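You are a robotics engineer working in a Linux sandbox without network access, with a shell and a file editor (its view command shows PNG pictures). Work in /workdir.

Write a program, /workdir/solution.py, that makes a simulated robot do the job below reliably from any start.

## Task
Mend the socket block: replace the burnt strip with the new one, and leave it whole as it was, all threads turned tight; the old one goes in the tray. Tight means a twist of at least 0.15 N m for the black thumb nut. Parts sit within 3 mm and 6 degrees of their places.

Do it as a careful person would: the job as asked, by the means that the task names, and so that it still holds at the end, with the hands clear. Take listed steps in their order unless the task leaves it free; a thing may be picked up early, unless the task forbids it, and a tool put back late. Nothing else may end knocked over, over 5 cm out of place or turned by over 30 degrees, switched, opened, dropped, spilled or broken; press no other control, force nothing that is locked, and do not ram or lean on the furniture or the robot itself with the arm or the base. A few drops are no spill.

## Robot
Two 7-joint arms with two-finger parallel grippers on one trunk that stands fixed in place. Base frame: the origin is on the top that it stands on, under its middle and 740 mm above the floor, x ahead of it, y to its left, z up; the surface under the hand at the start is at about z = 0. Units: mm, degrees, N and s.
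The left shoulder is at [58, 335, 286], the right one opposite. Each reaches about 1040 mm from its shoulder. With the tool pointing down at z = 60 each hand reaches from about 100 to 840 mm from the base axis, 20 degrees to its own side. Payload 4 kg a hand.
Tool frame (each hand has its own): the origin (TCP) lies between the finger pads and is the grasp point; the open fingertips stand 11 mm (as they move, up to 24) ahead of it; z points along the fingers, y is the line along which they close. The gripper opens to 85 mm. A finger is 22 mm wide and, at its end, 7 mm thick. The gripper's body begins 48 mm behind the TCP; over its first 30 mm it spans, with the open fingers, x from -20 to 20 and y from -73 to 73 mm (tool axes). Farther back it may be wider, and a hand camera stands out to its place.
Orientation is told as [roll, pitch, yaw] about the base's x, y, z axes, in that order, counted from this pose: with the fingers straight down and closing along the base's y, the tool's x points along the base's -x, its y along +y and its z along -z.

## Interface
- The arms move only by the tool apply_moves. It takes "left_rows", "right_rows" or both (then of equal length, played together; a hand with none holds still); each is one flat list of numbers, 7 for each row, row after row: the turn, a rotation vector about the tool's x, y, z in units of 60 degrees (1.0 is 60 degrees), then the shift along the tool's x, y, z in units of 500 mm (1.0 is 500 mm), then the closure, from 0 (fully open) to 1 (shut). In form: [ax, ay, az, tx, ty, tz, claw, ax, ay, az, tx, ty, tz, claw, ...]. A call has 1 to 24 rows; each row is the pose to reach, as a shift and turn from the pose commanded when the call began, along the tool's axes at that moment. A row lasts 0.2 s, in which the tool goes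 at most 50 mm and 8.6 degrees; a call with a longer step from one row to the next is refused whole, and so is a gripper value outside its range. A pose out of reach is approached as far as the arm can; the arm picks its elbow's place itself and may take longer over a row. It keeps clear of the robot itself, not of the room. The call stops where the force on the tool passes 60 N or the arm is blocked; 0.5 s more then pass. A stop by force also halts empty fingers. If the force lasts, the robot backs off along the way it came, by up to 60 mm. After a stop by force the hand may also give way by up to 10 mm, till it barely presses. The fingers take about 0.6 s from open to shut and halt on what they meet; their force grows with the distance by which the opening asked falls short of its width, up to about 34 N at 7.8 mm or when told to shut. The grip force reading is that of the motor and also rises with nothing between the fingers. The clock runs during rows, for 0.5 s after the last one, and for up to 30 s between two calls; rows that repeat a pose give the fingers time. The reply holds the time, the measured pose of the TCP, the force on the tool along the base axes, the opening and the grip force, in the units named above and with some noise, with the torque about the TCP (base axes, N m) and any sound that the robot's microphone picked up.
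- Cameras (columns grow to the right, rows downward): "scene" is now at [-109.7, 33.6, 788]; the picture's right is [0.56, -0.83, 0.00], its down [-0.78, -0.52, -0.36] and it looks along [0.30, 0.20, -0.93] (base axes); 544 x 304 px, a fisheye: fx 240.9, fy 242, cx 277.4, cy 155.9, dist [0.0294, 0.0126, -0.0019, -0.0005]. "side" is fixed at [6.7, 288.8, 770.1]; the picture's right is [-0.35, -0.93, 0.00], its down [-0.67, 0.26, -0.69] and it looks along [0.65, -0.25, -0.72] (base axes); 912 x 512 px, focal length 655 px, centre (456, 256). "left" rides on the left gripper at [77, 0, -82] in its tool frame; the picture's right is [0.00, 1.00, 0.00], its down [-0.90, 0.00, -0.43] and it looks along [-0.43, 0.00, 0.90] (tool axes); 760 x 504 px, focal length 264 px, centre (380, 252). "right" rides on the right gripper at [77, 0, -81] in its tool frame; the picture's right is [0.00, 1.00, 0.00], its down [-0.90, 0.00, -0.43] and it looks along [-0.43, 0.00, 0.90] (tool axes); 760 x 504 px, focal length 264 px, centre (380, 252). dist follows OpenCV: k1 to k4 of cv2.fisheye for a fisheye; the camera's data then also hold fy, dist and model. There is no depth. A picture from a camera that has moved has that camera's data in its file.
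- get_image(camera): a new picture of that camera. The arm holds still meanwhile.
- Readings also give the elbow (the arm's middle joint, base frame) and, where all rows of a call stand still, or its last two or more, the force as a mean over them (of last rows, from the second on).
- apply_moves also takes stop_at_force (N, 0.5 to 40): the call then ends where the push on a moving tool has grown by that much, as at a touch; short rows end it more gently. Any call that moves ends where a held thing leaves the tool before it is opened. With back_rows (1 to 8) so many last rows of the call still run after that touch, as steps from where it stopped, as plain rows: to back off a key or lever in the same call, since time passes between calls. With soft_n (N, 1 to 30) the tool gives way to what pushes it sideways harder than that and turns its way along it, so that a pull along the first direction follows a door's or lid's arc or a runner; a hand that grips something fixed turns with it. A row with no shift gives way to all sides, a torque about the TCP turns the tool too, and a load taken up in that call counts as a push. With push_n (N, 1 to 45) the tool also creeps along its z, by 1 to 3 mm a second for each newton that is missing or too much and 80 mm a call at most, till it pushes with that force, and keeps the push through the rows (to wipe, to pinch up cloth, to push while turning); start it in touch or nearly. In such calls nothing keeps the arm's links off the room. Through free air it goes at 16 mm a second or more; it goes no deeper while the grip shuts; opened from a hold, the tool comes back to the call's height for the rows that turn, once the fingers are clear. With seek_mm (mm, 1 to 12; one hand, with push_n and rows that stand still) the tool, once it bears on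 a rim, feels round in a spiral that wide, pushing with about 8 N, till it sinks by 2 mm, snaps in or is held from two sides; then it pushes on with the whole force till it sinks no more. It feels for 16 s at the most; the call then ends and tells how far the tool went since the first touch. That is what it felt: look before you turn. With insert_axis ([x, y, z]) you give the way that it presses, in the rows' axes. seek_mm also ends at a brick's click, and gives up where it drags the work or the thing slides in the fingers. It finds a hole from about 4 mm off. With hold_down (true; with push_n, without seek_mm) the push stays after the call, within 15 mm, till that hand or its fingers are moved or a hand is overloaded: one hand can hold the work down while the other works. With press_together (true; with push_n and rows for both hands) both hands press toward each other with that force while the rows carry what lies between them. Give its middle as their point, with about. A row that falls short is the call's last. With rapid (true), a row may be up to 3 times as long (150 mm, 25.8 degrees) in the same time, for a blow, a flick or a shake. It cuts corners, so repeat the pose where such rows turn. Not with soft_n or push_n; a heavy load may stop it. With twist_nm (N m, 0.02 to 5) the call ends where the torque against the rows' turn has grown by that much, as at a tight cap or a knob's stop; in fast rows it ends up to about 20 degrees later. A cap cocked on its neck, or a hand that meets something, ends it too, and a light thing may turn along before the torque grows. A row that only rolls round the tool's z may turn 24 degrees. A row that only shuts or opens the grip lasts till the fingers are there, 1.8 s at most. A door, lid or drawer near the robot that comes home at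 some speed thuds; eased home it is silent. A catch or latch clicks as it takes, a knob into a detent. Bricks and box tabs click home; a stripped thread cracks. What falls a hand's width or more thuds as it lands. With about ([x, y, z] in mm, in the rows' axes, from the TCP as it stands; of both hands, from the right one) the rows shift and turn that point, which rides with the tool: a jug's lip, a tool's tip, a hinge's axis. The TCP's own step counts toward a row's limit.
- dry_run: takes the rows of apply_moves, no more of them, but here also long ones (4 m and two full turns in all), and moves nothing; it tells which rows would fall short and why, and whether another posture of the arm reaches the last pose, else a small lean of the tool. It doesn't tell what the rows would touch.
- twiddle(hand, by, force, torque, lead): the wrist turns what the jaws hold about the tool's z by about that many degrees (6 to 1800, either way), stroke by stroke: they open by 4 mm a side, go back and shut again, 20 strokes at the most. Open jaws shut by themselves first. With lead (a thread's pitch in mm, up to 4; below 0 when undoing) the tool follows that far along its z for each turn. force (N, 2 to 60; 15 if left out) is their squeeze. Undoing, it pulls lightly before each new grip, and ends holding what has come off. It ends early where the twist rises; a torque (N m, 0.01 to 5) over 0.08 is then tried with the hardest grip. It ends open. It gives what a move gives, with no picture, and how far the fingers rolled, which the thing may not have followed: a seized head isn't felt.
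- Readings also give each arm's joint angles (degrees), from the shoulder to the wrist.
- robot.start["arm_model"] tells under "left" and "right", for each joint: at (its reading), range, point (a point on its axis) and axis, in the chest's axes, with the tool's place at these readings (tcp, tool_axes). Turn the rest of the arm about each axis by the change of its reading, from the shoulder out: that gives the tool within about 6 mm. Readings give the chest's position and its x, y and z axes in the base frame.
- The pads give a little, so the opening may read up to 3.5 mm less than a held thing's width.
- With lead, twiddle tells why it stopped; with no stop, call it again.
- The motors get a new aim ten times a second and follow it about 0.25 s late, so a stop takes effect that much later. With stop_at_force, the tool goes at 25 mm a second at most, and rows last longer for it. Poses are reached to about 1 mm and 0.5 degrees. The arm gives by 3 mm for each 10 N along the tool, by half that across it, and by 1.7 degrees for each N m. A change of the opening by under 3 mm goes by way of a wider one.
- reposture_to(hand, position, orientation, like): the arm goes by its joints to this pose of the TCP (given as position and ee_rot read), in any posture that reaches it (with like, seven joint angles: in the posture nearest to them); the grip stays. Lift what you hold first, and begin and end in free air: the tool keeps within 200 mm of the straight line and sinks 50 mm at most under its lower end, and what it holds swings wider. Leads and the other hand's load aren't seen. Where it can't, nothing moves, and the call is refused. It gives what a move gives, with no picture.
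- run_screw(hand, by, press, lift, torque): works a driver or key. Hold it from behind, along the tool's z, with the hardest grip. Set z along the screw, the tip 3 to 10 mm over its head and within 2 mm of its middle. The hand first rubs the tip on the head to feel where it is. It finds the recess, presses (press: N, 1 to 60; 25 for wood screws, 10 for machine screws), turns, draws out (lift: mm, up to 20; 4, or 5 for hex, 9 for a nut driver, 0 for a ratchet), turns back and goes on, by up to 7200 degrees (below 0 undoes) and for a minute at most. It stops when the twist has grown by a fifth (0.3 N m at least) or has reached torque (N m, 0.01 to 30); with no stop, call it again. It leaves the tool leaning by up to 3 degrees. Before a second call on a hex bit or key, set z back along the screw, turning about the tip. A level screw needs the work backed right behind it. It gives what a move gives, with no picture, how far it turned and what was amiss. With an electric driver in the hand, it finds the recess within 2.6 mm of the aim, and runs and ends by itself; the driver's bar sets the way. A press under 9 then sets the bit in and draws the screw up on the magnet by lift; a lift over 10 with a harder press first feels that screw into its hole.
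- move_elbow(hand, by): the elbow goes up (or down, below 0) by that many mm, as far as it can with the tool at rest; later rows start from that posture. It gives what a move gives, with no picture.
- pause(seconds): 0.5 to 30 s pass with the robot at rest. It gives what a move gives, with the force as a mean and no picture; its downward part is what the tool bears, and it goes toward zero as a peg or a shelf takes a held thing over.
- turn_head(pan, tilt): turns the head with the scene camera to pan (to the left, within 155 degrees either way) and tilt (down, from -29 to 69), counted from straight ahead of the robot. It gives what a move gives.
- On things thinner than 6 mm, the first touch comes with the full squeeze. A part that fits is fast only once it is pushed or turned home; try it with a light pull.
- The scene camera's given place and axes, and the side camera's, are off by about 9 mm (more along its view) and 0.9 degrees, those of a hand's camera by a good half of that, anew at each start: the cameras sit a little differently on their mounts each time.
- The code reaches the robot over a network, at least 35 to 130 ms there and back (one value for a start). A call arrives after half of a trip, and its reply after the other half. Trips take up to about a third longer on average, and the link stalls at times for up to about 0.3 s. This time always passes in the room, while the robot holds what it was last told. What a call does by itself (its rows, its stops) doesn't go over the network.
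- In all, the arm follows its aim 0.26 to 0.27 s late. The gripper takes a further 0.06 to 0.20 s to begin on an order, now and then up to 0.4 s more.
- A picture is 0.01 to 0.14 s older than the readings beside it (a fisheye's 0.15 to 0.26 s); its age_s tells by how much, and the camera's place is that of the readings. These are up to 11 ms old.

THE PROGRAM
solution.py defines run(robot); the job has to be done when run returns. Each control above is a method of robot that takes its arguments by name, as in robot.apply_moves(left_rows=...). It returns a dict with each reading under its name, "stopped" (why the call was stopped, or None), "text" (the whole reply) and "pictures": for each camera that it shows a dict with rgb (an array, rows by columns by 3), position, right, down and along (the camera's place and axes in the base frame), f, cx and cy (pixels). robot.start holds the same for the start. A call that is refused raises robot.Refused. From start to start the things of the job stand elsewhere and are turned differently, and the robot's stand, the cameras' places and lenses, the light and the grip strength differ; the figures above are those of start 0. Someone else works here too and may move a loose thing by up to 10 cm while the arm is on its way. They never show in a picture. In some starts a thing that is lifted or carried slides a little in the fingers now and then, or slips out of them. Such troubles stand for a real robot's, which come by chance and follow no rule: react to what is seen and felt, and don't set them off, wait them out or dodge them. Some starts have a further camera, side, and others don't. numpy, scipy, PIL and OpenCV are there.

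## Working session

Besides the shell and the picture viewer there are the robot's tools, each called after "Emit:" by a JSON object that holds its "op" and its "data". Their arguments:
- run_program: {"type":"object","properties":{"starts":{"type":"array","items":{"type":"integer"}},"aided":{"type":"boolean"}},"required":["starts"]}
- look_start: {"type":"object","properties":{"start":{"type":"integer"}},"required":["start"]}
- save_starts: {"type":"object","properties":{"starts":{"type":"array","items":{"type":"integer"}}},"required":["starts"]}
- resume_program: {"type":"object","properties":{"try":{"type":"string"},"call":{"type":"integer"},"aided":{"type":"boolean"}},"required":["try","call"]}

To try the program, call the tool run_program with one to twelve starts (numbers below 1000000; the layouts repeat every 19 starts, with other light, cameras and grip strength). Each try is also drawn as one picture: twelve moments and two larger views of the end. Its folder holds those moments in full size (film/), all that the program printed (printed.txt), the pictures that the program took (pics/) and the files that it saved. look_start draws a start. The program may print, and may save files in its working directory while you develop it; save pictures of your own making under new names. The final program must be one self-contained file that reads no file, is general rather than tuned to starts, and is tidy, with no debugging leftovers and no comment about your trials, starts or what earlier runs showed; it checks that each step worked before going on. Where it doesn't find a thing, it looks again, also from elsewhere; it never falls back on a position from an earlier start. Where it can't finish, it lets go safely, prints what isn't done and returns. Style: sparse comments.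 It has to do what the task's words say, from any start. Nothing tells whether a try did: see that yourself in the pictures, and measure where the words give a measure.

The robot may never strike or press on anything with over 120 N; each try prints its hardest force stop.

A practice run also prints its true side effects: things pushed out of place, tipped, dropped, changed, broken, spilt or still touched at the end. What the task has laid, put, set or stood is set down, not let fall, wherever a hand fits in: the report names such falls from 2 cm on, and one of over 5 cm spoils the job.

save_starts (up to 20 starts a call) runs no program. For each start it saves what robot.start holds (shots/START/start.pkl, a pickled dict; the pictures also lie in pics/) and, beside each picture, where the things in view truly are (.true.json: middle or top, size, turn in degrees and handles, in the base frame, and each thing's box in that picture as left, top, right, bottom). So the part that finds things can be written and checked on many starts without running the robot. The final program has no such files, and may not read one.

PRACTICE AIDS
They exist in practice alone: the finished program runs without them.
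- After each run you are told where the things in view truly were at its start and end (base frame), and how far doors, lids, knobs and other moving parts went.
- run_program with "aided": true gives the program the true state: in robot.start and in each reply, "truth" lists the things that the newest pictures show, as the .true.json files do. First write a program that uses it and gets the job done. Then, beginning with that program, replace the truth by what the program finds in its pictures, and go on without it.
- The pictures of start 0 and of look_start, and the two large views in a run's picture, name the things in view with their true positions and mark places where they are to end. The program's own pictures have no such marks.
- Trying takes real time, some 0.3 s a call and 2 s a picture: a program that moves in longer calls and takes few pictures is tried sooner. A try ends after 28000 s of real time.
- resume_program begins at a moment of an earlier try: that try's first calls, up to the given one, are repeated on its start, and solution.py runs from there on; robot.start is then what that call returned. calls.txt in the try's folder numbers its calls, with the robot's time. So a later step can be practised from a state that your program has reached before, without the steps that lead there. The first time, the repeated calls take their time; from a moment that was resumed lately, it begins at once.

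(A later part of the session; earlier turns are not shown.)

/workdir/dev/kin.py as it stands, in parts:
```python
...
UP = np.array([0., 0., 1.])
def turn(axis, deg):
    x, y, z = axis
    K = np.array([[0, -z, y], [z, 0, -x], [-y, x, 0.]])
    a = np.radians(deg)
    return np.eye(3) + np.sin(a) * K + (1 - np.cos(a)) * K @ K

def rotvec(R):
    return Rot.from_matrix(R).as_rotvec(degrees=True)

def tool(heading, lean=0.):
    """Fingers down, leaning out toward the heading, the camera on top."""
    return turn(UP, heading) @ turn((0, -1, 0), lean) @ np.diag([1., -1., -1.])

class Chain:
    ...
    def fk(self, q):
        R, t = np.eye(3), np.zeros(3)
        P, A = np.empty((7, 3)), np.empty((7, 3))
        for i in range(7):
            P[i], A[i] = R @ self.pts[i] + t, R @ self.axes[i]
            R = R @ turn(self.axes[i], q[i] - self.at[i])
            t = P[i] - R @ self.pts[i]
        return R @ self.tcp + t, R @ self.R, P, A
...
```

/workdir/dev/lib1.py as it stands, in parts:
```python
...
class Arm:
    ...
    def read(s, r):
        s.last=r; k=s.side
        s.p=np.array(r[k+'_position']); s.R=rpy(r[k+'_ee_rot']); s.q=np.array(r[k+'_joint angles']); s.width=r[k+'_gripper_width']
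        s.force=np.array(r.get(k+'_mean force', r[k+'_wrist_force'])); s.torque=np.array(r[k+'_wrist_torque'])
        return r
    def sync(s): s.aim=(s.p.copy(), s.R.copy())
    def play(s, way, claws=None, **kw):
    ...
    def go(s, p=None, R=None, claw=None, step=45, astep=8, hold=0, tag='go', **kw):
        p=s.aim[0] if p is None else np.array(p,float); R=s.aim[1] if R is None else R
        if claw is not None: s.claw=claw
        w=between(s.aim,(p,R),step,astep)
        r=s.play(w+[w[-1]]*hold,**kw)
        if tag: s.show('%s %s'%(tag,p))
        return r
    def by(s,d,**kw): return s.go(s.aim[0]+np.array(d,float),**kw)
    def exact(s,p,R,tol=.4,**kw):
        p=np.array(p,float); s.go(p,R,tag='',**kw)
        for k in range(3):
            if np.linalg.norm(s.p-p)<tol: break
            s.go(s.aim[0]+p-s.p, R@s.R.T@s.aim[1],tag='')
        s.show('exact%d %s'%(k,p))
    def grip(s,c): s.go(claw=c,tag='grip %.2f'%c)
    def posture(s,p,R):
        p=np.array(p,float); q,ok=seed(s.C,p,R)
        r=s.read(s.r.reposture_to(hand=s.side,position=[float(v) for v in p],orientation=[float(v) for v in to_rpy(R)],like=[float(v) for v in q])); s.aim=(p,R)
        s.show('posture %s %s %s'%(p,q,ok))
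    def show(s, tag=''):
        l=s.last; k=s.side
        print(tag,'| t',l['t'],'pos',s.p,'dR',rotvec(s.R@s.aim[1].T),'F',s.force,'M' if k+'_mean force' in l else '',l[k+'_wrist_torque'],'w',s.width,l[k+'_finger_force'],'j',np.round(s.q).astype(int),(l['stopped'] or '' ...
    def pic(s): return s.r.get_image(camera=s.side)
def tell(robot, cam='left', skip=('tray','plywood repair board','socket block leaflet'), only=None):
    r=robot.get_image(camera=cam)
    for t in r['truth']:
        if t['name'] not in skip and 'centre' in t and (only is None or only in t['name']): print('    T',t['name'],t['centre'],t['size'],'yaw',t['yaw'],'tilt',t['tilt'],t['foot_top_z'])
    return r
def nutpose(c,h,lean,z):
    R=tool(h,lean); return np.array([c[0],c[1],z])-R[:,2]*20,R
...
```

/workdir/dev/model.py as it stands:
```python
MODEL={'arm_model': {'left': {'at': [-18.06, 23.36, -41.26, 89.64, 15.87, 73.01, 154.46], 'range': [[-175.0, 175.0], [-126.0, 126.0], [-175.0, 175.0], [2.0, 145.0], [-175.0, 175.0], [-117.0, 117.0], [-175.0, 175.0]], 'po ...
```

```bash
cd /workdir; cat runs/009_start0/printed.txt | sed -e 's/ j \[[^]]*\]//' -e 's/dR \[[^]]*\]//' -e 's/\[50.0, 46.0, 18.0\]//' -e 's/\[200.0, 12.0, 15.0\]//'| cut -c1-150 | sed -n '1,60p'; ls runs/009_start0/pics/*.png | tr '\n' ' ' | sed 's/runs.009_start0.pics.//g'
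```

```text
go [655.  70. 100.] | t 433.4 pos [654.4  69.9 100. ]  F [ 0.7 -0.2 -0.6]  [0.01, 0.0, 0.01] w 85.2 0.0 
posture [620.   83.7 100. ] [ 26.2  51.4   5.5  64.7  -4.8  64.  -20.6] True | t 438.5 pos [620.   83.5 100.4]  F [ 1.   0.5 -0.2]  [0.02, 0.02, -0.01
    T blue contact strip [440.0, 279.0, 37.0]  yaw -180.0 tilt 15 [27.0, 46.0]
    T new strip [973.0, -22.0, 18.0]  yaw 95.0 tilt 0 [10.0, 25.0]
    T orange block cover [500.0, 198.0, 12.0] [300.0, 58.0, 24.0] yaw -180.0 tilt 0 [0.0, 24.0]
    T white outlet [510.0, 296.0, 49.0]  yaw -180.0 tilt 15 [34.0, 64.0]
    T white outlet [428.0, 271.0, 9.0]  yaw 180.0 tilt 0 [0.0, 18.0]
    T white outlet [431.0, 201.0, 9.0]  yaw 179.0 tilt 0 [0.0, 18.0]
    T black thumb nut [701.0, 292.0, 8.0] [26.0, 26.0, 15.0] yaw -140.0 tilt 0 [0.0, 15.0]
    T black thumb nut [602.0, 290.0, 8.0] [26.0, 26.0, 15.0] yaw 113.0 tilt 0 [0.0, 15.0]
    T burnt strip [440.0, 306.0, 29.0]  yaw -180.0 tilt 15 [20.0, 39.0]
    T grey socket block base [415.0, 314.0, 33.0] [350.0, 101.0, 45.0] yaw -180.0 tilt 15 [-3.0, 69.0]
go [620.   83.7 100. ] | t 440.1 pos [620.1  83.5 100.4]  F [-0.1  0.  -0.1] M [0.01, -0.01, -0.02] w 22.6 0.1 
exact2 [620.   83.7  49.5] | t 444.4 pos [620.8  82.9  50. ]  F [ 0.2  0.6 -0.5]  [0.02, -0.03, -0.01] w 22.6 0.1 
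grip 1.00 [620.   83.   49.9] | t 445.6 pos [620.6  83.   49.5]  F [0.2 0.2 0.2] M [0.02, 0.03, 0.02] w 0.0 27.5 
go [620.   83.   52.9] | t 447.2 pos [620.7  83.   53.7]  F [ 0.1 -0.1 -0. ] M [-0.01, -0.01, 0.0] w 0.0 27.2 
go [620.   83.   55.9] | t 448.6 pos [620.   83.5  56.6]  F [-0.1  0.2 -0.1] M [0.02, 0.0, 0.03] w 0.0 27.2 
go [620.   83.   58.9] | t 450.0 pos [620.2  83.3  59.3]  F [-0.1  0.   0.1] M [-0.01, 0.0, 0.03] w 0.0 26.9 
go [620.   83.   83.9] | t 451.9 pos [620.8  81.9  84.3]  F [-0.4 -0.1  0.1] M [-0.03, -0.02, 0.0] w 0.0 28.0 
    T blue contact strip [440.0, 279.0, 37.0]  yaw -180.0 tilt 15 [27.0, 46.0]
    T new strip [973.0, -22.0, 18.0]  yaw 95.0 tilt 0 [10.0, 25.0]
    T burnt strip [440.0, 306.0, 29.0]  yaw -180.0 tilt 15 [20.0, 39.0]
go [620.   13.  103.9] | t 453.1 pos [623.5  12.7 103.2]  F [0.2 0.2 0.4]  [-0.01, 0.05, -0.03] w 0.0 27.2 
go [560.   13.  103.9] | t 454.2 pos [562.4  13.1 104.7]  F [ 0.2  1.1 -0.8]  [0.01, 0.0, 0.01] w 0.0 27.3 
go [680.   13.  103.9] | t 455.8 pos [679.4  11.4 103.2]  F [ 0.6  0.2 -0.7]  [-0.04, 0.0, -0.02] w 0.0 27.1 
go [620.   83.7  80. ] | t 457.4 pos [619.9  83.8  79.7]  F [-0.1  0.4  0. ]  [0.05, -0.03, 0.04] w 0.0 27.6 
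exact2 [620.   83.7  61. ] | t 461.0 pos [619.9  83.5  61.2]  F [-0.2  0.6  0. ]  [-0.01, 0.0, -0.03] w 0.0 28.0 
    T burnt strip [440.0, 306.0, 29.0]  yaw -180.0 tilt 15 [20.0, 39.0]
insert [620.8  83.8  45.9] | t 463.3 pos [620.4  84.2  46.3]  F [-0.7 -0.6 -0.7]  [0.0, 0.01, 0.01] w 0.0 27.4 
go [620.8  83.8  45.9] | t 464.6 pos [620.5  84.2  46.7]  F [-0.1  0.  -0.1] M [0.02, -0.01, 0.02] w 0.0 27.3 
    T burnt strip [440.0, 306.0, 29.0]  yaw -180.0 tilt 15 [20.0, 39.0]
out [620.8  83.8  70.9] | t 467.1 pos [621.2  84.   71.3]  F [-1.3  0.2 -0.5]  [0.01, -0.02, 0.01] w 0.0 27.1 
go [620.   84.9  80. ] | t 468.0 pos [620.4  85.   79.2]  F [-0.6 -0.3 -0.2]  [0.0, -0.01, -0.02] w 0.0 27.5 
exact2 [620.   84.9  61. ] | t 471.5 pos [620.1  85.5  60.8]  F [ 0.2 -0.5  0.1]  [0.03, -0.01, 0.01] w 0.0 27.2 
    T burnt strip [440.0, 306.0, 29.0]  yaw -180.0 tilt 15 [20.0, 39.0]
insert [619.5  85.7  45.6] | t 473.9 pos [618.8  85.8  46.1]  F [-0.1 -0.2  0.4]  [0.01, 0.0, 0.05] w 0.0 27.3 
go [619.5  85.7  45.6] | t 475.1 pos [618.8  85.8  46.1]  F [ 0.2 -0.1  0.2] M [-0.02, 0.0, 0.0] w 0.0 27.3 
    T burnt strip [440.0, 306.0, 29.0]  yaw -180.0 tilt 15 [20.0, 39.0]
out [619.5  85.7  70.6] | t 477.6 pos [620.   85.9  70.4]  F [-0.2 -0.4 -0.1]  [-0.02, 0.01, -0.03] w 0.0 27.5 
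go [621.5  82.5  80. ] | t 478.5 pos [621.2  81.1  80.3]  F [-0.3  0.5  0.1]  [0.03, -0.01, -0.02] w 0.0 27.5 
exact2 [621.5  82.5  61. ] | t 482.0 pos [621.1  82.4  61.8]  F [1.2 0.4 0.3]  [-0.02, -0.03, -0.02] w 0.0 27.6 
    T burnt strip [440.0, 306.0, 29.0]  yaw -180.0 tilt 15 [20.0, 39.0]
insert [621.9  83.4  46.3] | t 484.6 pos [621.6  82.9  45.7]  F [-0.5  0.3 -0.6]  [-0.01, -0.04, 0.0] w 0.0 27.5 
go [621.9  83.4  46.3] | t 485.8 pos [621.7  82.9  46. ]  F [ 0.2  0.1 -0.1] M [-0.03, 0.0, -0.02] w 0.0 27.3 
    T burnt strip [440.0, 306.0, 29.0]  yaw -180.0 tilt 15 [20.0, 39.0]
out [621.9  83.4  71.3] | t 488.4 pos [622.6  83.8  71.4]  F [-0.5  0.2  0.2]  [0.03, 0.02, 0.01] w 0.0 27.1 
go [620.   83.7 100. ] | t 489.2 pos [619.3  83.7  99.6]  F [0.4 0.7 0.1]  [0.0, 0.0, -0.02] w 0.0 27.0 
go [337. -68. 100.] | t 491.6 pos [338.2 -68.7  97.6]  F [-0.4  0.4  1.1]  [-0.01, -0.01, -0.02] w 0.0 27.4 
go [337. -68.  55.] | t 492.4 pos [339.7 -68.5  51.7]  F [-0.1  0.5 -0.1]  [-0.02, -0.01, 0.0] w 0.0 27.1 
go [337. -68.  30.] | t 494.3 pos [337.9 -68.4  37.9]  F [ 0.3 -0.1  0.9]  [0.02, 0.0, -0.02] w 0.0 27.4 stopped in row 6 (left hand): the force on th
grip 0.71 [337.9 -68.4  37.9] | t 495.5 pos [338.  -68.5  38. ]  F [-0.1 -0.2  0.3] M [-0.01, -0.03, 0.0] w 24.8 0.0 
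go [337.9 -68.4 107.9] | t 496.7 pos [337.8 -66.2 110.6]  F [-0.7  0.9  0.4]  [-0.02, 0.0, 0.0] w 24.8 0.1 
go [500. 250. 120.] | t 499.2 pos [496.7 253.4 121.1]  F [-0.8  0.8 -0.1]  [0.04, -0.01, 0.02] w 60.0 0.1 
{'name': 'white outlet', 'centre': [510.0, 296.0, 49.0], 'size': , 'yaw': -180.0, 'tilt': 15, 'foot_top_z': [34.0, 64.0]}
go [510. 296. 100.] | t 500.4 pos [505.7 298.2  99.9]  F [-0.4 -0.5 -0.4]  [-0.01, -0.04, 0.0] w 60.0 0.1 
exact2 [510.  296.   31.5] | t 504.7 pos [511.3 294.8  34.1]  F [ 0.  -2.2 25.8]  [-0.28, 0.2, 0.08] w 64.7 15.6 
grip 1.00 [508.5 295.9  19.1] | t 505.9 pos [511.7 297.3  37.5]  F [-1.6 -0.7 30.4] M [-1.01, 0.43, 0.0] w 56.9 24.8 
go [508.5 295.9  89.1] | t 507.0 pos [505.1 295.2  90.2]  F [-0.7 -0.4  0.5]  [0.01, 0.03, -0.01] w 45.9 33.2  heard=pop
go [655.   69.7  95. ] | t 509.0 pos [652.9  71.3  95.6]  F [ 1.5  0.5 -1.2]  [-0.05, -0.02, 0.0] w 45.9 32.8 
exact2 [655.   69.7  75. ] | t 511.9 pos [655.   69.5  75.1]  F [-0.1 -0.4 -1.5]  [-0.02, 0.0, -0.05] w 45.9 33.5 
295_left.png 298_left.png 304_left.png 306_left.png 312_left.png 314_left.png 316_left.png 318_left.png 324_left.png 327_left.png 334_left.png 338_left.png 345_left.png 348_left.png 356_left.png 359_left.png 365_left.png 368_left.png 373_left.png 376_left.png 383_left.png 387_left.png 394_left.png 397_left.png 404_left.png 407_left.png 
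```

```bash
cd /workdir; cat > dev/e9.py <<'E'
def find(robot,name,cam='left'):
    return [t for t in robot.get_image(camera=cam)['truth'] if name in t['name'] and 'centre' in t]
def creep(L,dz,n,until=None):
    out=[]
    for k in range(n):
        L.by([0,0,dz],hold=2,tag=''); out.append('%.1f:%.1f%s'%(L.p[2],L.force[2],L.last.get('heard','')))
        if until and (until in L.last.get('heard','') or abs(L.force[2])>14): break
    print('creep',' '.join(out), L.force, L.torque)
def run(robot):
    L,R = Arm(robot,'left'),Arm(robot,'right')
    L.go([654.5,69.5,110],tool(0,0),claw=.1)
    L.exact([654.5,69.5,47],tool(0,0),step=20); L.grip(1); L.by([0,0,20],step=3,hold=2); L.by([0,0,50],step=10,hold=3); tell(robot,only='cover')
    L.go([654.5,210,120]); L.go([654.5,210,40]); L.by([0,0,-20],stop_at_force=3,step=5); L.grip(0); L.by([0,0,90]); tell(robot,only='cover')
    spots=[(430,200),(430,270),(510,290)]
    for x,sp in zip((585,655,725),spots):
        lean=12 if x>700 else 0
        L.go(*nutpose((x,69.7),0,lean,80),claw=.3)
        L.exact(*nutpose((x,69.7),0,lean,46.5 if lean else 45),step=20); L.grip(1)
        creep(L,.6,12,'pop')
        if 'pop' not in L.last.get('heard',''):
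            tell(robot); return
        L.by([0,0,8],step=2,hold=2)
        if x==655:
            for d in ((0,0),(1.5,0),(0,1.5)):
                p=nutpose((x+d[0],69.7+d[1]),0,lean,53)[0]
                L.exact(p,tool(0,0)); tell(robot,only='outlet')
                creep(L,-1,14,'click'); tell(robot,only='outlet'); creep(L,1,12,'pop'); L.go(p)
        L.by([0,0,40],step=10,hold=3)
        L.go(*nutpose(sp,0,lean,90)); L.go(*nutpose(sp,0,lean,25)); L.by([0,0,-20],stop_at_force=3,step=5); L.grip(.3); L.by([0,0,80])
    L.go([620,83.7,100],tool(0,0),claw=1-22/85); L.exact([620,83.7,49.5],tool(0,0),step=10); L.pic(); L.grip(1); L.pic()
    creep(L,.6,12,'pop'); tell(robot)
E
cat dev/kin.py dev/model.py dev/lib1.py dev/e9.py > solution.py
cat > dev/pr.sh <<'E'
sed -e 's/ j \[[^]]*\]//' -e 's/dR \[[^]]*\]//' -e 's/\[50.0, 46.0, 18.0\]//' -e 's/\[200.0, 12.0, 15.0\]//' -e 's/  */ /g' -e 's/stopped in row.*changed by as much.*/TOUCH/' $1 | cut -c1-${2:-260}
E
```

```text
(no output)
```

Emit:
{"op": "resume_program", "data": {"try": "008_start0", "call": 184, "aided": true}}

```text
start 0: the program ran to its end; ended at 556 s after 174 calls; force stops 0; side effects: xb burnt is still touched; picture: runs/010_start0/film.png
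truly, at the start (base frame, mm): new strip middle [973.0, -22.0, 18.0], turned 95.0 degrees; orange block cover middle [655.0, 70.0, 30.0], turned 180.0 degrees; white outlet middle [725.0, 70.0, 43.0], turned 180.0 degrees; white outlet middle [655.0, 70.0, 43.0], turned 180.0 degrees; white outlet middle [585.0, 70.0, 43.0], turned 180.0 degrees; black thumb nut middle [786.0, 70.0, 49.0], turned -180.0 degrees; black thumb nut middle [524.0, 70.0, 49.0], turned -180.0 degrees; tray top [372.0, -68.0, 14.0], turned 0.0 degrees; tray middle [372.0, -68.0, 21.0], turned -180.0 degrees; grey socket block base middle [630.0, 92.0, 32.0], turned 180.0 degrees; plywood repair board middle [655.0, 10.0, 8.0], turned -180.0 degrees; socket block leaflet middle [739.0, -283.0, 133.0], turned -171.0 degrees
truly, at the end (base frame, mm): blue contact strip middle [654.0, 55.0, 26.0], turned 180.0 degrees; new strip middle [973.0, -22.0, 18.0], turned 95.0 degrees; orange block cover middle [655.0, 210.0, 12.0], turned 180.0 degrees; white outlet middle [509.0, 289.0, 9.0], turned -180.0 degrees; white outlet middle [429.0, 269.0, 9.0], turned -180.0 degrees; white outlet middle [431.0, 201.0, 9.0], turned 180.0 degrees; black thumb nut middle [701.0, 292.0, 8.0], turned -140.0 degrees; black thumb nut middle [601.0, 290.0, 8.0], turned 113.0 degrees; burnt strip middle [653.0, 82.0, 34.0], turned 180.0 degrees; tray top [372.0, -68.0, 14.0], turned 0.0 degrees; grey socket block base middle [629.0, 91.0, 32.0], turned 180.0 degrees; plywood repair board middle [655.0, 10.0, 8.0], turned -180.0 degrees; tray middle [372.0, -68.0, 21.0], turned -180.0 degrees; socket block leaflet middle [739.0, -283.0, 133.0], turned -171.0 degrees
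 [ 25  57   5  51   1  61 -24] 
go [505.8 290.  109.6] | t 528.7 pos [505.2 293.2 107. ] dR [-0.1  0.1  0.2] F [-0.1  0.4 -0.3]  [0.0, -0.01, -0.03] w 38.0 33.8 j [  6  27   1 116   2  25  -7] 
go [505.8 290.   44.6] | t 529.8 pos [505.2 287.3  42.4] dR [0.1 0.2 0.2] F [-0.4  0.5 -0.6]  [0.01, -0.02, -0.03] w 38.0 33.5 j [  7  36   2 118   2  15  -8] 
go [505.8 290.   24.6] | t 531.1 pos [505.5 288.9  36.5] dR [0. 0. 0.] F [-0.3 -0.3  1.3]  [-0.02, 0.05, 0.0] w 38.0 33.6 j [  7  36   2 118   2  14  -8] stopped in row 3 (left hand): the force on the tool changed by as much as was asked; the commanded pose now li
grip 0.30 [505.5 288.9  36.5] | t 532.3 pos [505.4 288.9  36.5] dR [0. 0. 0.] F [-0.1 -0.   0.4] M [0.0, 0.02, 0.04] w 59.9 0.1 j [  7  36   2 118   2  14  -8] 
go [505.5 288.9 116.5] | t 533.4 pos [504.7 288.4 116.7] dR [ 0.  -0.4  0. ] F [-0.2  0.4 -0.7]  [-0.02, -0.03, -0.03] w 60.0 0.0 j [  7  26   1 115   2  27  -7] 
go [620.   83.7 100. ] | t 535.2 pos [621.3  82.9 102.3] dR [ 0.1 -0.1  0. ] F [ 0.2 -0.8  0.6]  [0.03, 0.06, 0.0] w 21.7 0.1 j [ 24  52   2  64  -1  64 -23] 
exact2 [620.   83.7  49.5] | t 539.5 pos [619.9  83.7  48.7] dR [ 0.1 -0.2 -0. ] F [-0.7  0.9  1.4]  [-0.02, 0.01, -0.01] w 21.7 0.1 j [ 25  55   2  66  -1  58 -23] 
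grip 1.00 [620.5  81.4  47.9] | t 540.9 pos [620.2  82.6  49.2] dR [ 0.1 -0.2 -0.1] F [-0.3  0.4  0.4] M [-0.02, -0.03, -0.02] w 12.0 33.3 j [ 25  55   2  66  -1  58 -23] 
creep 49.2:-0.4 50.1:0.1 51.0:-0.5 51.8:-1.0 51.8:-0.6 53.0:-0.9 54.0:-0.2 53.7:-0.3 54.6:-0.4 55.6:-0.4 56.5:-0.6 57.1:-0.2 [-0.1  0.2 -0.2] [0. 0. 0.]
    T blue contact strip [654.0, 55.0, 26.0] [200.0, 12.0, 15.0] yaw 180.0 tilt 0 [18.0, 33.0]
    T new strip [973.0, -22.0, 18.0] [200.0, 12.0, 15.0] yaw 95.0 tilt 0 [10.0, 25.0]
    T orange block cover [655.0, 210.0, 12.0] [300.0, 58.0, 24.0] yaw 180.0 tilt 0 [0.0, 24.0]
    T white outlet [509.0, 289.0, 9.0] [50.0, 46.0, 18.0] yaw -180.0 tilt 0 [0.0, 18.0]
    T white outlet [429.0, 269.0, 9.0] [50.0, 46.0, 18.0] yaw -180.0 tilt 0 [0.0, 18.0]
    T white outlet [431.0, 201.0, 9.0] [50.0, 46.0, 18.0] yaw 180.0 tilt 0 [0.0, 18.0]
    T black thumb nut [701.0, 292.0, 8.0] [26.0, 26.0, 15.0] yaw -140.0 tilt 0 [0.0, 15.0]
    T black thumb nut [601.0, 290.0, 8.0] [26.0, 26.0, 15.0] yaw 113.0 tilt 0 [0.0, 15.0]
    T burnt strip [653.0, 82.0, 34.0] [200.0, 12.0, 15.0] yaw 180.0 tilt 0 [26.0, 41.0]
    T grey socket block base [629.0, 91.0, 32.0] [350.0, 101.0, 45.0] yaw 180.0 tilt 0 [9.0, 54.0]
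```

```bash
cd /workdir; sh dev/pr.sh runs/010_start0/printed.txt | grep "creep\| T " | grep -v "outlet \[4[23]"
```

```text
 T orange block cover [653.0, 71.0, 101.0] [300.0, 58.0, 24.0] yaw 180.0 tilt 0 [89.0, 114.0]
 T orange block cover [655.0, 210.0, 12.0] [300.0, 58.0, 24.0] yaw 180.0 tilt 0 [0.0, 24.0]
creep 65.4:0.8 66.4:-0.0pop [ 0.5 0.3 -0. ] [-0. 0.1 0. ]
creep 64.0:0.1 64.0:0.0 65.1:-0.1pop [-0.3 0.6 -0.1] [ 0. 0. -0.]
 T white outlet [724.0, 70.0, 43.0] yaw 180.0 tilt 0 [34.0, 52.0]
 T white outlet [654.0, 69.0, 51.0] yaw 180.0 tilt 0 [42.0, 60.0]
creep 71.3:-0.2 71.4:-0.4 70.2:-0.6 68.9:-0.3 67.6:0.0 66.6:-0.4 66.8:-0.2 65.3:-0.6 65.0:1.2 64.2:2.7snap 64.2:2.8 64.2:5.3 64.2:6.9 64.2:8.4 [-1.3 2.1 8.4] [ 0. 0.1 -0. ]
 T white outlet [724.0, 69.0, 43.0] yaw 180.0 tilt 0 [34.0, 52.0]
 T white outlet [654.0, 69.0, 43.0] yaw 180.0 tilt 0 [34.0, 52.0]
creep 64.2:8.3 64.2:5.0 64.2:4.2 64.2:2.7 64.2:1.4 64.2:-1.7 64.2:-4.5 65.8:-4.6 67.1:-4.6 67.3:-4.6 70.5:-1.8pop [-0.1 -0.2 -1.8] [-0. -0. 0.]
 T white outlet [724.0, 70.0, 43.0] yaw -180.0 tilt 0 [34.0, 52.0]
 T white outlet [656.0, 69.0, 52.0] yaw 180.0 tilt 0 [43.0, 61.0]
creep 72.8:-0.2 71.9:-0.5 70.8:-0.1 70.0:-0.6 69.3:1.6 69.2:1.6 68.9:3.7 68.6:3.5 64.1:-0.8snap 64.1:-0.1 64.1:1.4 64.1:2.6 64.1:3.9 64.1:5.9 [-4.8 2.9 5.9] [0.1 0.1 0. ]
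 T white outlet [726.0, 69.0, 43.0] yaw -180.0 tilt 0 [34.0, 52.0]
 T white outlet [656.0, 69.0, 43.0] yaw -180.0 tilt 0 [34.0, 52.0]
creep 64.1:4.7 64.1:2.9 64.1:1.8 64.1:0.1 64.1:0.1 64.1:-3.7 66.9:-0.2pop [-0.2 -0.1 -0.2] [ 0. 0. -0.]
 T white outlet [726.0, 69.0, 43.0] yaw -180.0 tilt 0 [34.0, 52.0]
 T white outlet [654.0, 71.0, 51.0] yaw 180.0 tilt 0 [42.0, 60.0]
creep 71.7:-0.2 70.7:-0.7 69.4:0.0 68.8:0.5 67.8:1.5 67.2:-0.4 65.8:-0.1 65.5:-0.3 65.2:0.9 64.2:2.6snap 64.2:4.1 64.2:5.5 64.2:6.8 64.2:8.0 [-3. 1.3 8. ] [0. 0.1 0. ]
 T white outlet [725.0, 70.0, 43.0] yaw -180.0 tilt 0 [34.0, 52.0]
 T white outlet [655.0, 70.0, 43.0] yaw 180.0 tilt 0 [34.0, 52.0]
creep 64.2:7.0 64.2:5.9 64.2:2.4 64.2:3.1 64.2:-1.6 64.2:-2.2 64.3:-4.8 65.6:-4.5 68.9:-0.2pop [ 0. 0.1 -0.2] [-0. 0. -0.]
creep 65.7:0.4 65.7:-1.5 65.7:-2.4 67.3:-0.3pop [ 0.2 0.1 -0.3] [ 0. -0. 0.]
creep 49.2:-0.4 50.1:0.1 51.0:-0.5 51.8:-1.0 51.8:-0.6 53.0:-0.9 54.0:-0.2 53.7:-0.3 54.6:-0.4 55.6:-0.4 56.5:-0.6 57.1:-0.2 [-0.1 0.2 -0.2] [0. 0. 0.]
 T blue contact strip [654.0, 55.0, 26.0] yaw 180.0 tilt 0 [18.0, 33.0]
 T new strip [973.0, -22.0, 18.0] yaw 95.0 tilt 0 [10.0, 25.0]
 T orange block cover [655.0, 210.0, 12.0] [300.0, 58.0, 24.0] yaw 180.0 tilt 0 [0.0, 24.0]
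 T white outlet [509.0, 289.0, 9.0] yaw -180.0 tilt 0 [0.0, 18.0]
 T black thumb nut [701.0, 292.0, 8.0] [26.0, 26.0, 15.0] yaw -140.0 tilt 0 [0.0, 15.0]
 T black thumb nut [601.0, 290.0, 8.0] [26.0, 26.0, 15.0] yaw 113.0 tilt 0 [0.0, 15.0]
 T burnt strip [653.0, 82.0, 34.0] yaw 180.0 tilt 0 [26.0, 41.0]
 T grey socket block base [629.0, 91.0, 32.0] [350.0, 101.0, 45.0] yaw 180.0 tilt 0 [9.0, 54.0]
```

```bash
cd /workdir; cat > dev/e10.py <<'E'
def find(robot,name,cam='left'):
    return [t for t in robot.get_image(camera=cam)['truth'] if name in t['name'] and 'centre' in t]
def creep(L,dz,n,until=None):
    out=[]
    for k in range(n):
        L.by([0,0,dz],hold=2,tag=''); out.append('%.1f:%.1f%s'%(L.p[2],L.force[2],L.last.get('heard','')))
        if until and (until in L.last.get('heard','') or abs(L.force[2])>8): break
    print('creep',' '.join(out), L.force, L.torque)
def run(robot):
    L,R = Arm(robot,'left'),Arm(robot,'right')
    L.go([654.5,69.5,110],tool(0,0),claw=.1)
    L.exact([654.5,69.5,47],tool(0,0),step=20); L.grip(1); L.by([0,0,20],step=3,hold=2); L.by([0,0,50],step=10,hold=3); tell(robot,only='cover')
    L.go([654.5,210,120]); L.go([654.5,210,40]); L.by([0,0,-20],stop_at_force=3,step=5); L.grip(0); L.by([0,0,90]); tell(robot,only='cover')
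    spots=[(430,200),(430,270),(510,290)]
    for x,sp in zip((585,655,725),spots):
        lean=12 if x>700 else 0
        L.go(*nutpose((x,69.7),0,lean,80),claw=.3)
        L.exact(*nutpose((x,69.7),0,lean,46.5 if lean else 45),step=20); L.grip(1)
        p0=L.p.copy()
        if x==725:
            for k in range(18):
                mode=k%3
                kw=[dict(step=1),dict(step=10),dict(step=2,soft_n=1)][mode]
                L.by([0,0,7],hold=2,tag='PULL%d'%mode,**kw)
                L.sync(); L.go([p0[0],p0[1],p0[2]-6],step=2,stop_at_force=6,tag='push'); L.sync()
                L.go(claw=.45,tag=''); L.sync(); 
                L.exact(p0+[0,(k//3%3-1)*.8,0],tool(0,lean)); L.grip(1)
        L.by([0,0,7],step=10,hold=2,tag='PULL')
        if L.force[2]<-2: tell(robot); return
        L.by([0,0,40],step=10,hold=3)
        L.go(*nutpose(sp,0,lean,90)); L.go(*nutpose(sp,0,lean,25)); L.by([0,0,-20],stop_at_force=3,step=5); L.grip(.3); L.by([0,0,80])
    L.go([620,83.7,100],tool(0,0),claw=1-22/85); L.exact([620,83.7,49.5],tool(0,0),step=10); L.grip(1); L.pic()
    L.by([0,0,30],step=5,hold=3); tell(robot,only='burnt')
    L.by([0,-70,20]); L.pic(); L.by([-60,0,0]); L.pic(); L.by([120,0,0]); L.pic()
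    for dx,dy,yaw in ((0,0,0),(0,1.2,0),(1.5,-1.2,0),(-2.5,0,0),(0,2.2,0),(0,0,1)):
        L.go([620+dx,83.7+dy,80],tool(yaw,0)); L.exact([620+dx,83.7+dy,61],tool(yaw,0),step=10); print('TRY',dx,dy,yaw); tell(robot,only='burnt')
        L.by([0,0,-18],step=2,stop_at_force=6,tag='INSERT'); tell(robot,only='burnt')
        L.by([0,0,25],step=3,tag='out')
    L.go([620,83.7,100],tool(0,0)); L.go([337,-68,100]); L.go([337,-68,55]); L.by([0,0,-25],step=4,stop_at_force=3); L.grip(1-25/85); L.by([0,0,70]); tell(robot,only='burnt')
    L.go([655,70,100],claw=0); L.pic(); L.go([600,70,60]); L.pic(); L.go([655,70,60],tool(-90,0)); L.pic()
E
cat dev/kin.py dev/model.py dev/lib1.py dev/e10.py > solution.py
```

```text
(no output)
```

Emit:
{"op": "resume_program", "data": {"try": "008_start0", "call": 184, "aided": true}}

```text
start 0: the program ran to its end; ended at 590 s after 190 calls; force stops 0; side effects: xb outlet0 is still touched; xb burnt does not stay where it was left; picture: runs/011_start0/film.png
truly, at the start (base frame, mm): new strip middle [973.0, -22.0, 18.0], turned 95.0 degrees; orange block cover middle [655.0, 70.0, 30.0], turned 180.0 degrees; white outlet middle [725.0, 70.0, 43.0], turned 180.0 degrees; white outlet middle [655.0, 70.0, 43.0], turned 180.0 degrees; white outlet middle [585.0, 70.0, 43.0], turned 180.0 degrees; black thumb nut middle [786.0, 70.0, 49.0], turned -180.0 degrees; black thumb nut middle [524.0, 70.0, 49.0], turned -180.0 degrees; tray top [372.0, -68.0, 14.0], turned 0.0 degrees; tray middle [372.0, -68.0, 21.0], turned -180.0 degrees; grey socket block base middle [630.0, 92.0, 32.0], turned 180.0 degrees; plywood repair board middle [655.0, 10.0, 8.0], turned -180.0 degrees; socket block leaflet middle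 [739.0, -283.0, 133.0], turned -171.0 degrees
truly, at the end (base frame, mm): blue contact strip middle [655.0, 57.0, 35.0], turned -179.0 degrees; new strip middle [973.0, -22.0, 18.0], turned 95.0 degrees; orange block cover middle [654.0, 211.0, 12.0], turned 180.0 degrees; white outlet middle [725.0, 71.0, 54.0], turned -180.0 degrees; white outlet middle [428.0, 270.0, 9.0], turned 180.0 degrees; white outlet middle [430.0, 199.0, 9.0], turned -180.0 degrees; black thumb nut middle [701.0, 292.0, 8.0], turned -140.0 degrees; black thumb nut middle [601.0, 290.0, 8.0], turned 113.0 degrees; burnt strip middle [655.0, 85.0, 35.0], turned -180.0 degrees; tray top [372.0, -68.0, 14.0], turned 0.0 degrees; grey socket block base middle [630.0, 92.0, 41.0], turned -179.0 degrees; plywood repair board middle [655.0, 10.0, 8.0], turned -180.0 degrees; socket block leaflet middle [739.0, -283.0, 133.0], turned -171.0 degrees; tray middle [372.0, -68.0, 21.0], turned -180.0 degrees
568.8 pos [721.9  71.8  74. ] dR [ 0.   0.2 -0.1] F [ 0.3  0.2 -0.2] M [0.03, -0.01, 0.0] w 37.9 33.2 j [ 25  60   5  53   1  56 -23]  heard=pop
push [721.9  70.4  61.6] | t 571.0 pos [722.8  71.   67.6] dR [0. 0. 0.] F [-1.3  0.   1.2]  [0.02, 0.03, -0.02] w 37.9 33.7 j [ 25  60   5  53   1  56 -24] stopped in row 7 (left hand): the force on the tool changed by as much as was asked; the commanded pose now li heard=snap
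exact2 [721.9  71.2  67.6] | t 575.6 pos [721.8  71.   67.5] dR [-0.3 -0.1  0.2] F [0.3 0.4 0.9]  [0.02, 0.01, -0.01] w 47.0 0.0 j [ 25  60   5  54   1  55 -24] 
grip 1.00 [722.6  70.6  66.4] | t 577.4 pos [721.9  70.8  67.6] dR [-0.2 -0.1  0.2] F [-0.2  0.2  1.1] M [0.05, 0.04, 0.0] w 38.1 33.6 j [ 25  60   5  54   1  55 -24] 
PULL2 [722.6  70.6  73.4] | t 579.2 pos [721.9  70.6  70.3] dR [-0.2 -0.5  0.2] F [ 0.3  0.2 -3.1] M [0.02, 0.12, -0.04] w 38.1 33.8 j [ 25  59   5  55   1  54 -24] 
push [721.9  70.4  61.6] | t 580.8 pos [721.9  70.   67.7] dR [-0.   0.2 -0.2] F [-2.2  1.3  5.1]  [0.11, 0.41, -0.02] w 38.1 33.7 j [ 25  60   5  55   1  55 -24] 
exact2 [721.9  71.2  67.6] | t 586.8 pos [722.2  71.5  67.8] dR [-0.2 -0.4  0.2] F [ 0.6  0.6 -0.9]  [-0.03, -0.01, 0.0] w 47.0 0.0 j [ 25  60   5  54   1  55 -24] 
grip 1.00 [721.8  70.9  72.4] | t 588.4 pos [722.2  71.5  67.9] dR [-0.2 -0.4  0.2] F [-0.1 -0.1  0.5] M [-0.02, -0.02, -0.02] w 38.3 33.9 j [ 25  60   5  54   1  55 -24] 
PULL [721.8  70.9  79.4] | t 589.8 pos [722.5  71.3  74.9] dR [-0.  -0.7  0.1] F [ 0.   0.4 -4.4] M [-0.05, -0.35, -0.01] w 38.3 33.5 j [ 25  59   5  54   1  56 -24] 
    T blue contact strip [655.0, 57.0, 35.0] [200.0, 12.0, 15.0] yaw -179.0 tilt 2 [25.0, 45.0]
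    T new strip [973.0, -22.0, 18.0] [200.0, 12.0, 15.0] yaw 95.0 tilt 0 [10.0, 25.0]
    T orange block cover [654.0, 211.0, 12.0] [300.0, 58.0, 24.0] yaw 180.0 tilt 0 [0.0, 24.0]
    T white outlet [725.0, 71.0, 54.0] [50.0, 46.0, 18.0] yaw -180.0 tilt 2 [44.0, 64.0]
    T white outlet [428.0, 270.0, 9.0] [50.0, 46.0, 18.0] yaw 180.0 tilt 0 [0.0, 18.0]
    T white outlet [430.0, 199.0, 9.0] [50.0, 46.0, 18.0] yaw -180.0 tilt 0 [0.0, 18.0]
    T black thumb nut [701.0, 292.0, 8.0] [26.0, 26.0, 15.0] yaw -140.0 tilt 0 [0.0, 15.0]
    T black thumb nut [601.0, 290.0, 8.0] [26.0, 26.0, 15.0] yaw 113.0 tilt 0 [0.0, 15.0]
    T burnt strip [655.0, 85.0, 35.0] [200.0, 12.0, 15.0] yaw -180.0 tilt 2 [25.0, 45.0]
    T grey socket block base [630.0, 92.0, 41.0] [350.0, 101.0, 45.0] yaw -179.0 tilt 2 [13.0, 68.0]
```

```bash
cd /workdir; sh dev/pr.sh runs/011_start0/printed.txt | grep "PULL\|TRY\|INSERT\| T " | sed -e 's/| t [0-9.]*//' -e 's/ w [0-9.]* [0-9.]*//';  ls runs/011_start0/pics/*.png | tr '\n' ' ' | sed 's/runs.011_start0.pics.//g'
```

```text
 T orange block cover [654.0, 71.0, 101.0] [300.0, 58.0, 24.0] yaw 180.0 tilt 0 [89.0, 113.0]
 T orange block cover [654.0, 211.0, 12.0] [300.0, 58.0, 24.0] yaw 180.0 tilt 0 [0.0, 24.0]
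PULL [584.2 70.1 73. ]  pos [584.6 69.2 72.4] F [ 0.2 0.1 -0. ] M [0.01, -0.02, 0.01] heard=pop
PULL [654.9 68.3 70.7]  pos [654.6 69.9 69.9] F [-0. 0. -0.1] M [-0.02, 0.01, 0.0] heard=pop
PULL0 [721. 69.2 71.1]  pos [721.3 71.1 72.7] F [-0.2 0.2 -0.3] M [0.03, -0.01, 0.0] heard=pop
PULL1 [722.9 70.2 74.2]  pos [723.1 69.6 73.9] F [ 0.3 -0. -4.1] M [-0.04, -0.3, -0.01] 
PULL2 [721.8 68.6 74.5]  pos [722. 69.7 73.8] F [ 0.1 0.2 -0.3] M [0.0, 0.04, -0.01] heard=pop
PULL0 [721. 69.5 74.4]  pos [721.5 70. 74.5] F [ 0.4 -0.1 -0.2] M [0.01, 0.0, 0.01] heard=pop
PULL1 [721.9 70.4 74.6]  pos [721.8 70.9 74.6] F [ 0.1 0.1 -0.5] M [-0.01, 0.0, -0.02] 
PULL2 [721.1 69.6 74.6]  pos [722. 69.6 73.8] F [ 0.2 0.1 -0.6] M [-0.04, 0.02, 0.0] heard=pop
PULL0 [721.7 71.3 74.5]  pos [722.2 71. 73.6] F [-0.2 0. -0.5] M [-0.02, -0.01, -0.01] heard=pop
PULL1 [722.4 71.2 74.7]  pos [721.9 71.6 74.4] F [ 0.3 -0.1 0.1] M [0.02, 0.01, 0.01] 
PULL2 [720.5 71.7 74.2]  pos [721.9 71.3 73.9] F [ 0.1 0.1 -0.4] M [-0.02, -0.03, 0.0] 
PULL0 [722.1 73.2 74.7]  pos [721.8 72. 75.5] F [-0. -0.1 -0.3] M [0.01, 0.01, -0.02] 
PULL1 [721. 69.4 73.8]  pos [722.4 69.5 74.5] F [-0.2 0.1 -4.3] M [-0.02, -0.32, 0.03] 
PULL2 [721.1 69.6 74.2]  pos [721.8 69.5 75. ] F [ 0.2 0.2 -0.2] M [0.01, 0.0, 0.01] heard=pop
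PULL0 [722.1 69. 74. ]  pos [722.2 69.4 74. ] F [-0.3 0.2 -4.4] M [-0.04, -0.31, -0.03] 
PULL1 [720.7 71. 75.3]  pos [722.5 69.7 72.1] F [ 0.3 0.3 -4.9] M [-0.01, -0.32, 0.02] 
PULL2 [722.3 69.8 78.1]  pos [722.8 70.4 70.7] F [-0.1 0.1 -4. ] M [0.02, -0.02, -0.02] 
PULL0 [721.5 70.7 74.1]  pos [723. 70.9 73.4] F [ 0.1 0.2 -0.3] M [0.01, 0.04, -0.01] heard=pop
PULL1 [722.8 73. 74.4]  pos [721.9 71.8 74. ] F [ 0.3 0.2 -0.2] M [0.03, -0.01, 0.0] heard=pop
PULL2 [722.6 70.6 73.4]  pos [721.9 70.6 70.3] F [ 0.3 0.2 -3.1] M [0.02, 0.12, -0.04] 
PULL [721.8 70.9 79.4]  pos [722.5 71.3 74.9] F [ 0. 0.4 -4.4] M [-0.05, -0.35, -0.01] 
 T blue contact strip [655.0, 57.0, 35.0] yaw -179.0 tilt 2 [25.0, 45.0]
 T new strip [973.0, -22.0, 18.0] yaw 95.0 tilt 0 [10.0, 25.0]
 T orange block cover [654.0, 211.0, 12.0] [300.0, 58.0, 24.0] yaw 180.0 tilt 0 [0.0, 24.0]
 T white outlet [725.0, 71.0, 54.0] yaw -180.0 tilt 2 [44.0, 64.0]
 T white outlet [428.0, 270.0, 9.0] yaw 180.0 tilt 0 [0.0, 18.0]
 T white outlet [430.0, 199.0, 9.0] yaw -180.0 tilt 0 [0.0, 18.0]
 T black thumb nut [701.0, 292.0, 8.0] [26.0, 26.0, 15.0] yaw -140.0 tilt 0 [0.0, 15.0]
 T black thumb nut [601.0, 290.0, 8.0] [26.0, 26.0, 15.0] yaw 113.0 tilt 0 [0.0, 15.0]
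 T burnt strip [655.0, 85.0, 35.0] yaw -180.0 tilt 2 [25.0, 45.0]
 T grey socket block base [630.0, 92.0, 41.0] [350.0, 101.0, 45.0] yaw -179.0 tilt 2 [13.0, 68.0]
223_left.png 232_left.png 239_left.png 423_left.png 
```

```bash
cd /workdir; cat >> dev/lib1.py <<'E'
def ik3(C,p,R,j3=0.):
    """IK with joint 3 fixed."""
    sh=C.pts[1]; w=p-R[:,2]*309.5-sh
    d=min(np.linalg.norm(w),733); a,b=420.8,314.3
    j4=180-np.degrees(np.arccos((a*a+b*b-d*d)/(2*a*b)))
    j2=90-np.degrees(np.arctan2(w[2],np.hypot(*w[:2]))+np.arccos((a*a+d*d-b*b)/(2*a*d)))
    q=np.array([np.degrees(np.arctan2(w[1],w[0]))*np.sign(C.axes[0][2]),j2,j3,j4,0,60,0.])
    free=[0,1,3,4,5,6]
    for k in range(80):
        p0,R0,P,A=C.fk(q)
        e=np.r_[(p-p0)/1000,np.radians(rotvec(R@R0.T))]
        if np.abs(e).max()<1e-4: return q,True
        J=np.vstack([np.cross(A,p0-P).T/1000,A.T])[:,free]
        dq=np.degrees(J.T@np.linalg.solve(J@J.T+1e-5*np.eye(6),e)); q[free]+=dq*min(1,15/np.abs(dq).max())
    return q,False
seed=ik3
def find(robot,name,cam='left'):
    return [t for t in robot.get_image(camera=cam)['truth'] if name in t['name'] and 'centre' in t]
E
cat > dev/e11.py <<'E'
def run(robot):
    L,R = Arm(robot,'left'),Arm(robot,'right')
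    L.go([654.5,69.5,110],tool(0,0),claw=.1)
    L.exact([654.5,69.5,47],tool(0,0),step=20); L.grip(1); L.by([0,0,20],step=3,hold=2); L.by([0,0,50],step=10,hold=3); tell(robot,only='cover')
    L.go([654.5,210,120]); L.go([654.5,210,40]); L.by([0,0,-20],stop_at_force=3,step=5); L.grip(0); L.by([0,0,90]); tell(robot,only='cover')
    spots=[(430,200),(430,270),(510,290)]
    RH=tool(55,35)@turn(UP,-90); print('cam dir',RH[:,0]); R.claw=1; R.grip(1)
    def hold(x,z):
        R.go(np.array([x,69.7,z+12])-RH[:,2]*24,RH,step=20); R.by([0,0,-15],step=3,stop_at_force=3,tag='HOLDTOUCH')
        R.play([R.aim]*4,push_n=12,hold_down=True,insert_axis=[float(v) for v in R.aim[1].T@-UP]); R.show('HOLD'); R.sync()
    R.posture(np.array([560,40,150.]),RH); hold(585,52)
    for x,sp in zip((725,655,585),spots):
        lean=12 if x>700 else 0
        if x==585: R.by([-20,-20,30]); hold(524,54)
        L.go(*nutpose((x,69.7),0,lean,80),claw=.35)
        L.exact(*nutpose((x,69.7),0,lean,46.5 if lean else 45),step=20); L.grip(1); robot.get_image(camera='side')
        L.by([0,0,8],step=2,hold=2,tag='PULL'); R.read(L.last); R.show('HOLD')
        if L.force[2]<-2: tell(robot); return
        L.by([0,0,30],step=10)
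        L.go(*nutpose((x,200),0,lean,90));L.go(*nutpose(sp,0,lean,90)); L.go(*nutpose(sp,0,lean,25)); L.by([0,0,-20],stop_at_force=3,step=5); L.grip(.3); L.by([0,0,80])
    R.by([-30,-30,80]); R.posture([300,-230,430],tool(20,0))
    L.go([620,83.7,100],tool(0,0),claw=1-22/85); L.exact([620,83.7,49.5],tool(0,0),step=10); L.grip(1); L.pic()
    L.by([0,0,30],step=5,hold=3); tell(robot,only='burnt')
    L.by([0,-70,20]); L.pic(); L.by([-60,0,0]); L.pic(); L.by([120,0,0]); L.pic()
    for dx,dy,yaw in ((0,0,0),(0,1.2,0),(1.5,-1.2,0),(-2.5,0,0),(0,2.2,0),(0,0,1),(0,0,0)):
        L.go([620+dx,83.7+dy,80],tool(yaw,0)); L.exact([620+dx,83.7+dy,61],tool(yaw,0),step=10); print('TRY',dx,dy,yaw); tell(robot,only='burnt')
        L.by([0,0,-18],step=2,stop_at_force=6,tag='INSERT'); tell(robot,only='strip')
        L.by([0,0,25],step=3,tag='out')
    L.go([620,83.7,100],tool(0,0)); L.go([337,-68,100]); L.go([337,-68,55]); L.by([0,0,-25],step=4,stop_at_force=3); L.grip(1-25/85); L.by([0,0,70]); tell(robot,only='burnt')
    L.go([655,70,100],claw=0); L.pic(); L.go([600,70,60]); L.pic(); L.go([655,70,60],tool(-90,0)); L.pic(); L.go([655,70,110],tool(0,0))
    for x,sp in zip((725,655,585),spots):
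        lean=12 if x>700 else 0
        L.go(*nutpose(sp,0,lean,90),claw=.35); c=min((t['centre'] for t in find(robot,'outlet')),key=lambda c:np.hypot(c[0]-sp[0],c[1]-sp[1]))
        L.exact(*nutpose(c,0,lean,12.5 if lean else 11),step=20); L.grip(1); L.by([0,0,80],step=15); L.go(*nutpose((x,69.7),0,lean,90)); L.exact(*nutpose((x,69.7),0,lean,55),step=15); L.pic()
        L.by([0,0,-16],step=2,stop_at_force=8,tag='INSERT'); L.grip(.35); L.by([0,0,50])
    L.go([654.5,210,110],tool(0,0),claw=.1); c=find(robot,'cover')[0]['centre']
    L.exact([c[0],c[1],29],tool(0,0),step=20); L.grip(1); L.by([0,0,80],step=15)
    for dx,dy,yaw in ((0,0,0),(1.5,0,0),(0,1.5,0),(0,0,.7),(-2.5,-1,0),(0,0,0)):
        L.go([654.5+dx,69.7+dy,100],tool(yaw,0)); L.exact([654.5+dx,69.7+dy,68],tool(yaw,0),step=10); print('TRY',dx,dy,yaw); tell(robot,only='cover')
        L.by([0,0,-26],step=2,stop_at_force=6,tag='INSERT'); tell(robot,only='cover')
        L.by([0,0,30],step=3,tag='out')
    L.exact([654.5,69.7,68],tool(0,0)); L.by([0,0,-26],step=2,stop_at_force=6,tag='INSERT'); L.grip(.1); L.by([0,0,70])
    L.go([600,290,100],claw=.55); c=min((t['centre'] for t in find(robot,'nut')),key=lambda c:c[0])
    L.exact([c[0],c[1],26.5],tool(0,0),step=20); L.grip(1); L.by([0,0,80],step=15)
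    for dx,dy in ((0,0),(1,0),(0,1.5),(-2,0),(0,-2.5),(0,0)):
        L.go([523.5+dx,69.7+dy,90]); L.exact([523.5+dx,69.7+dy,84],tool(0,0),step=10); print('TRY',dx,dy); tell(robot,only='nut')
        L.by([0,0,-16],step=2,stop_at_force=4,tag='INSERT'); tell(robot,only='nut')
        L.by([0,0,15],step=3,tag='out')
E
cat dev/kin.py dev/model.py dev/lib1.py dev/e11.py > solution.py
cd dev; python3 - <<'E'
exec(open('../solution.py').read())
C=Chain(MODEL,'right'); RH=tool(55,35)@turn(UP,-90); print(RH[:,0])
for p,R in (([560,40,150.],RH),([300,-230,430],tool(20,0))):
    q,ok=ik3(C,np.array(p),R); print(q,ok,C.fk(q)[2][3])
E
```

```text
[-0.8  0.6  0. ]
[ 29.3  34.9   0.  101.6 -52.7  18.2 162.8] True [ 272.4 -217.1  631.2]
[22.4 -7.2  0.  90.6  0.  96.6 -2.4] True [  13.6 -355.   703.4]
```

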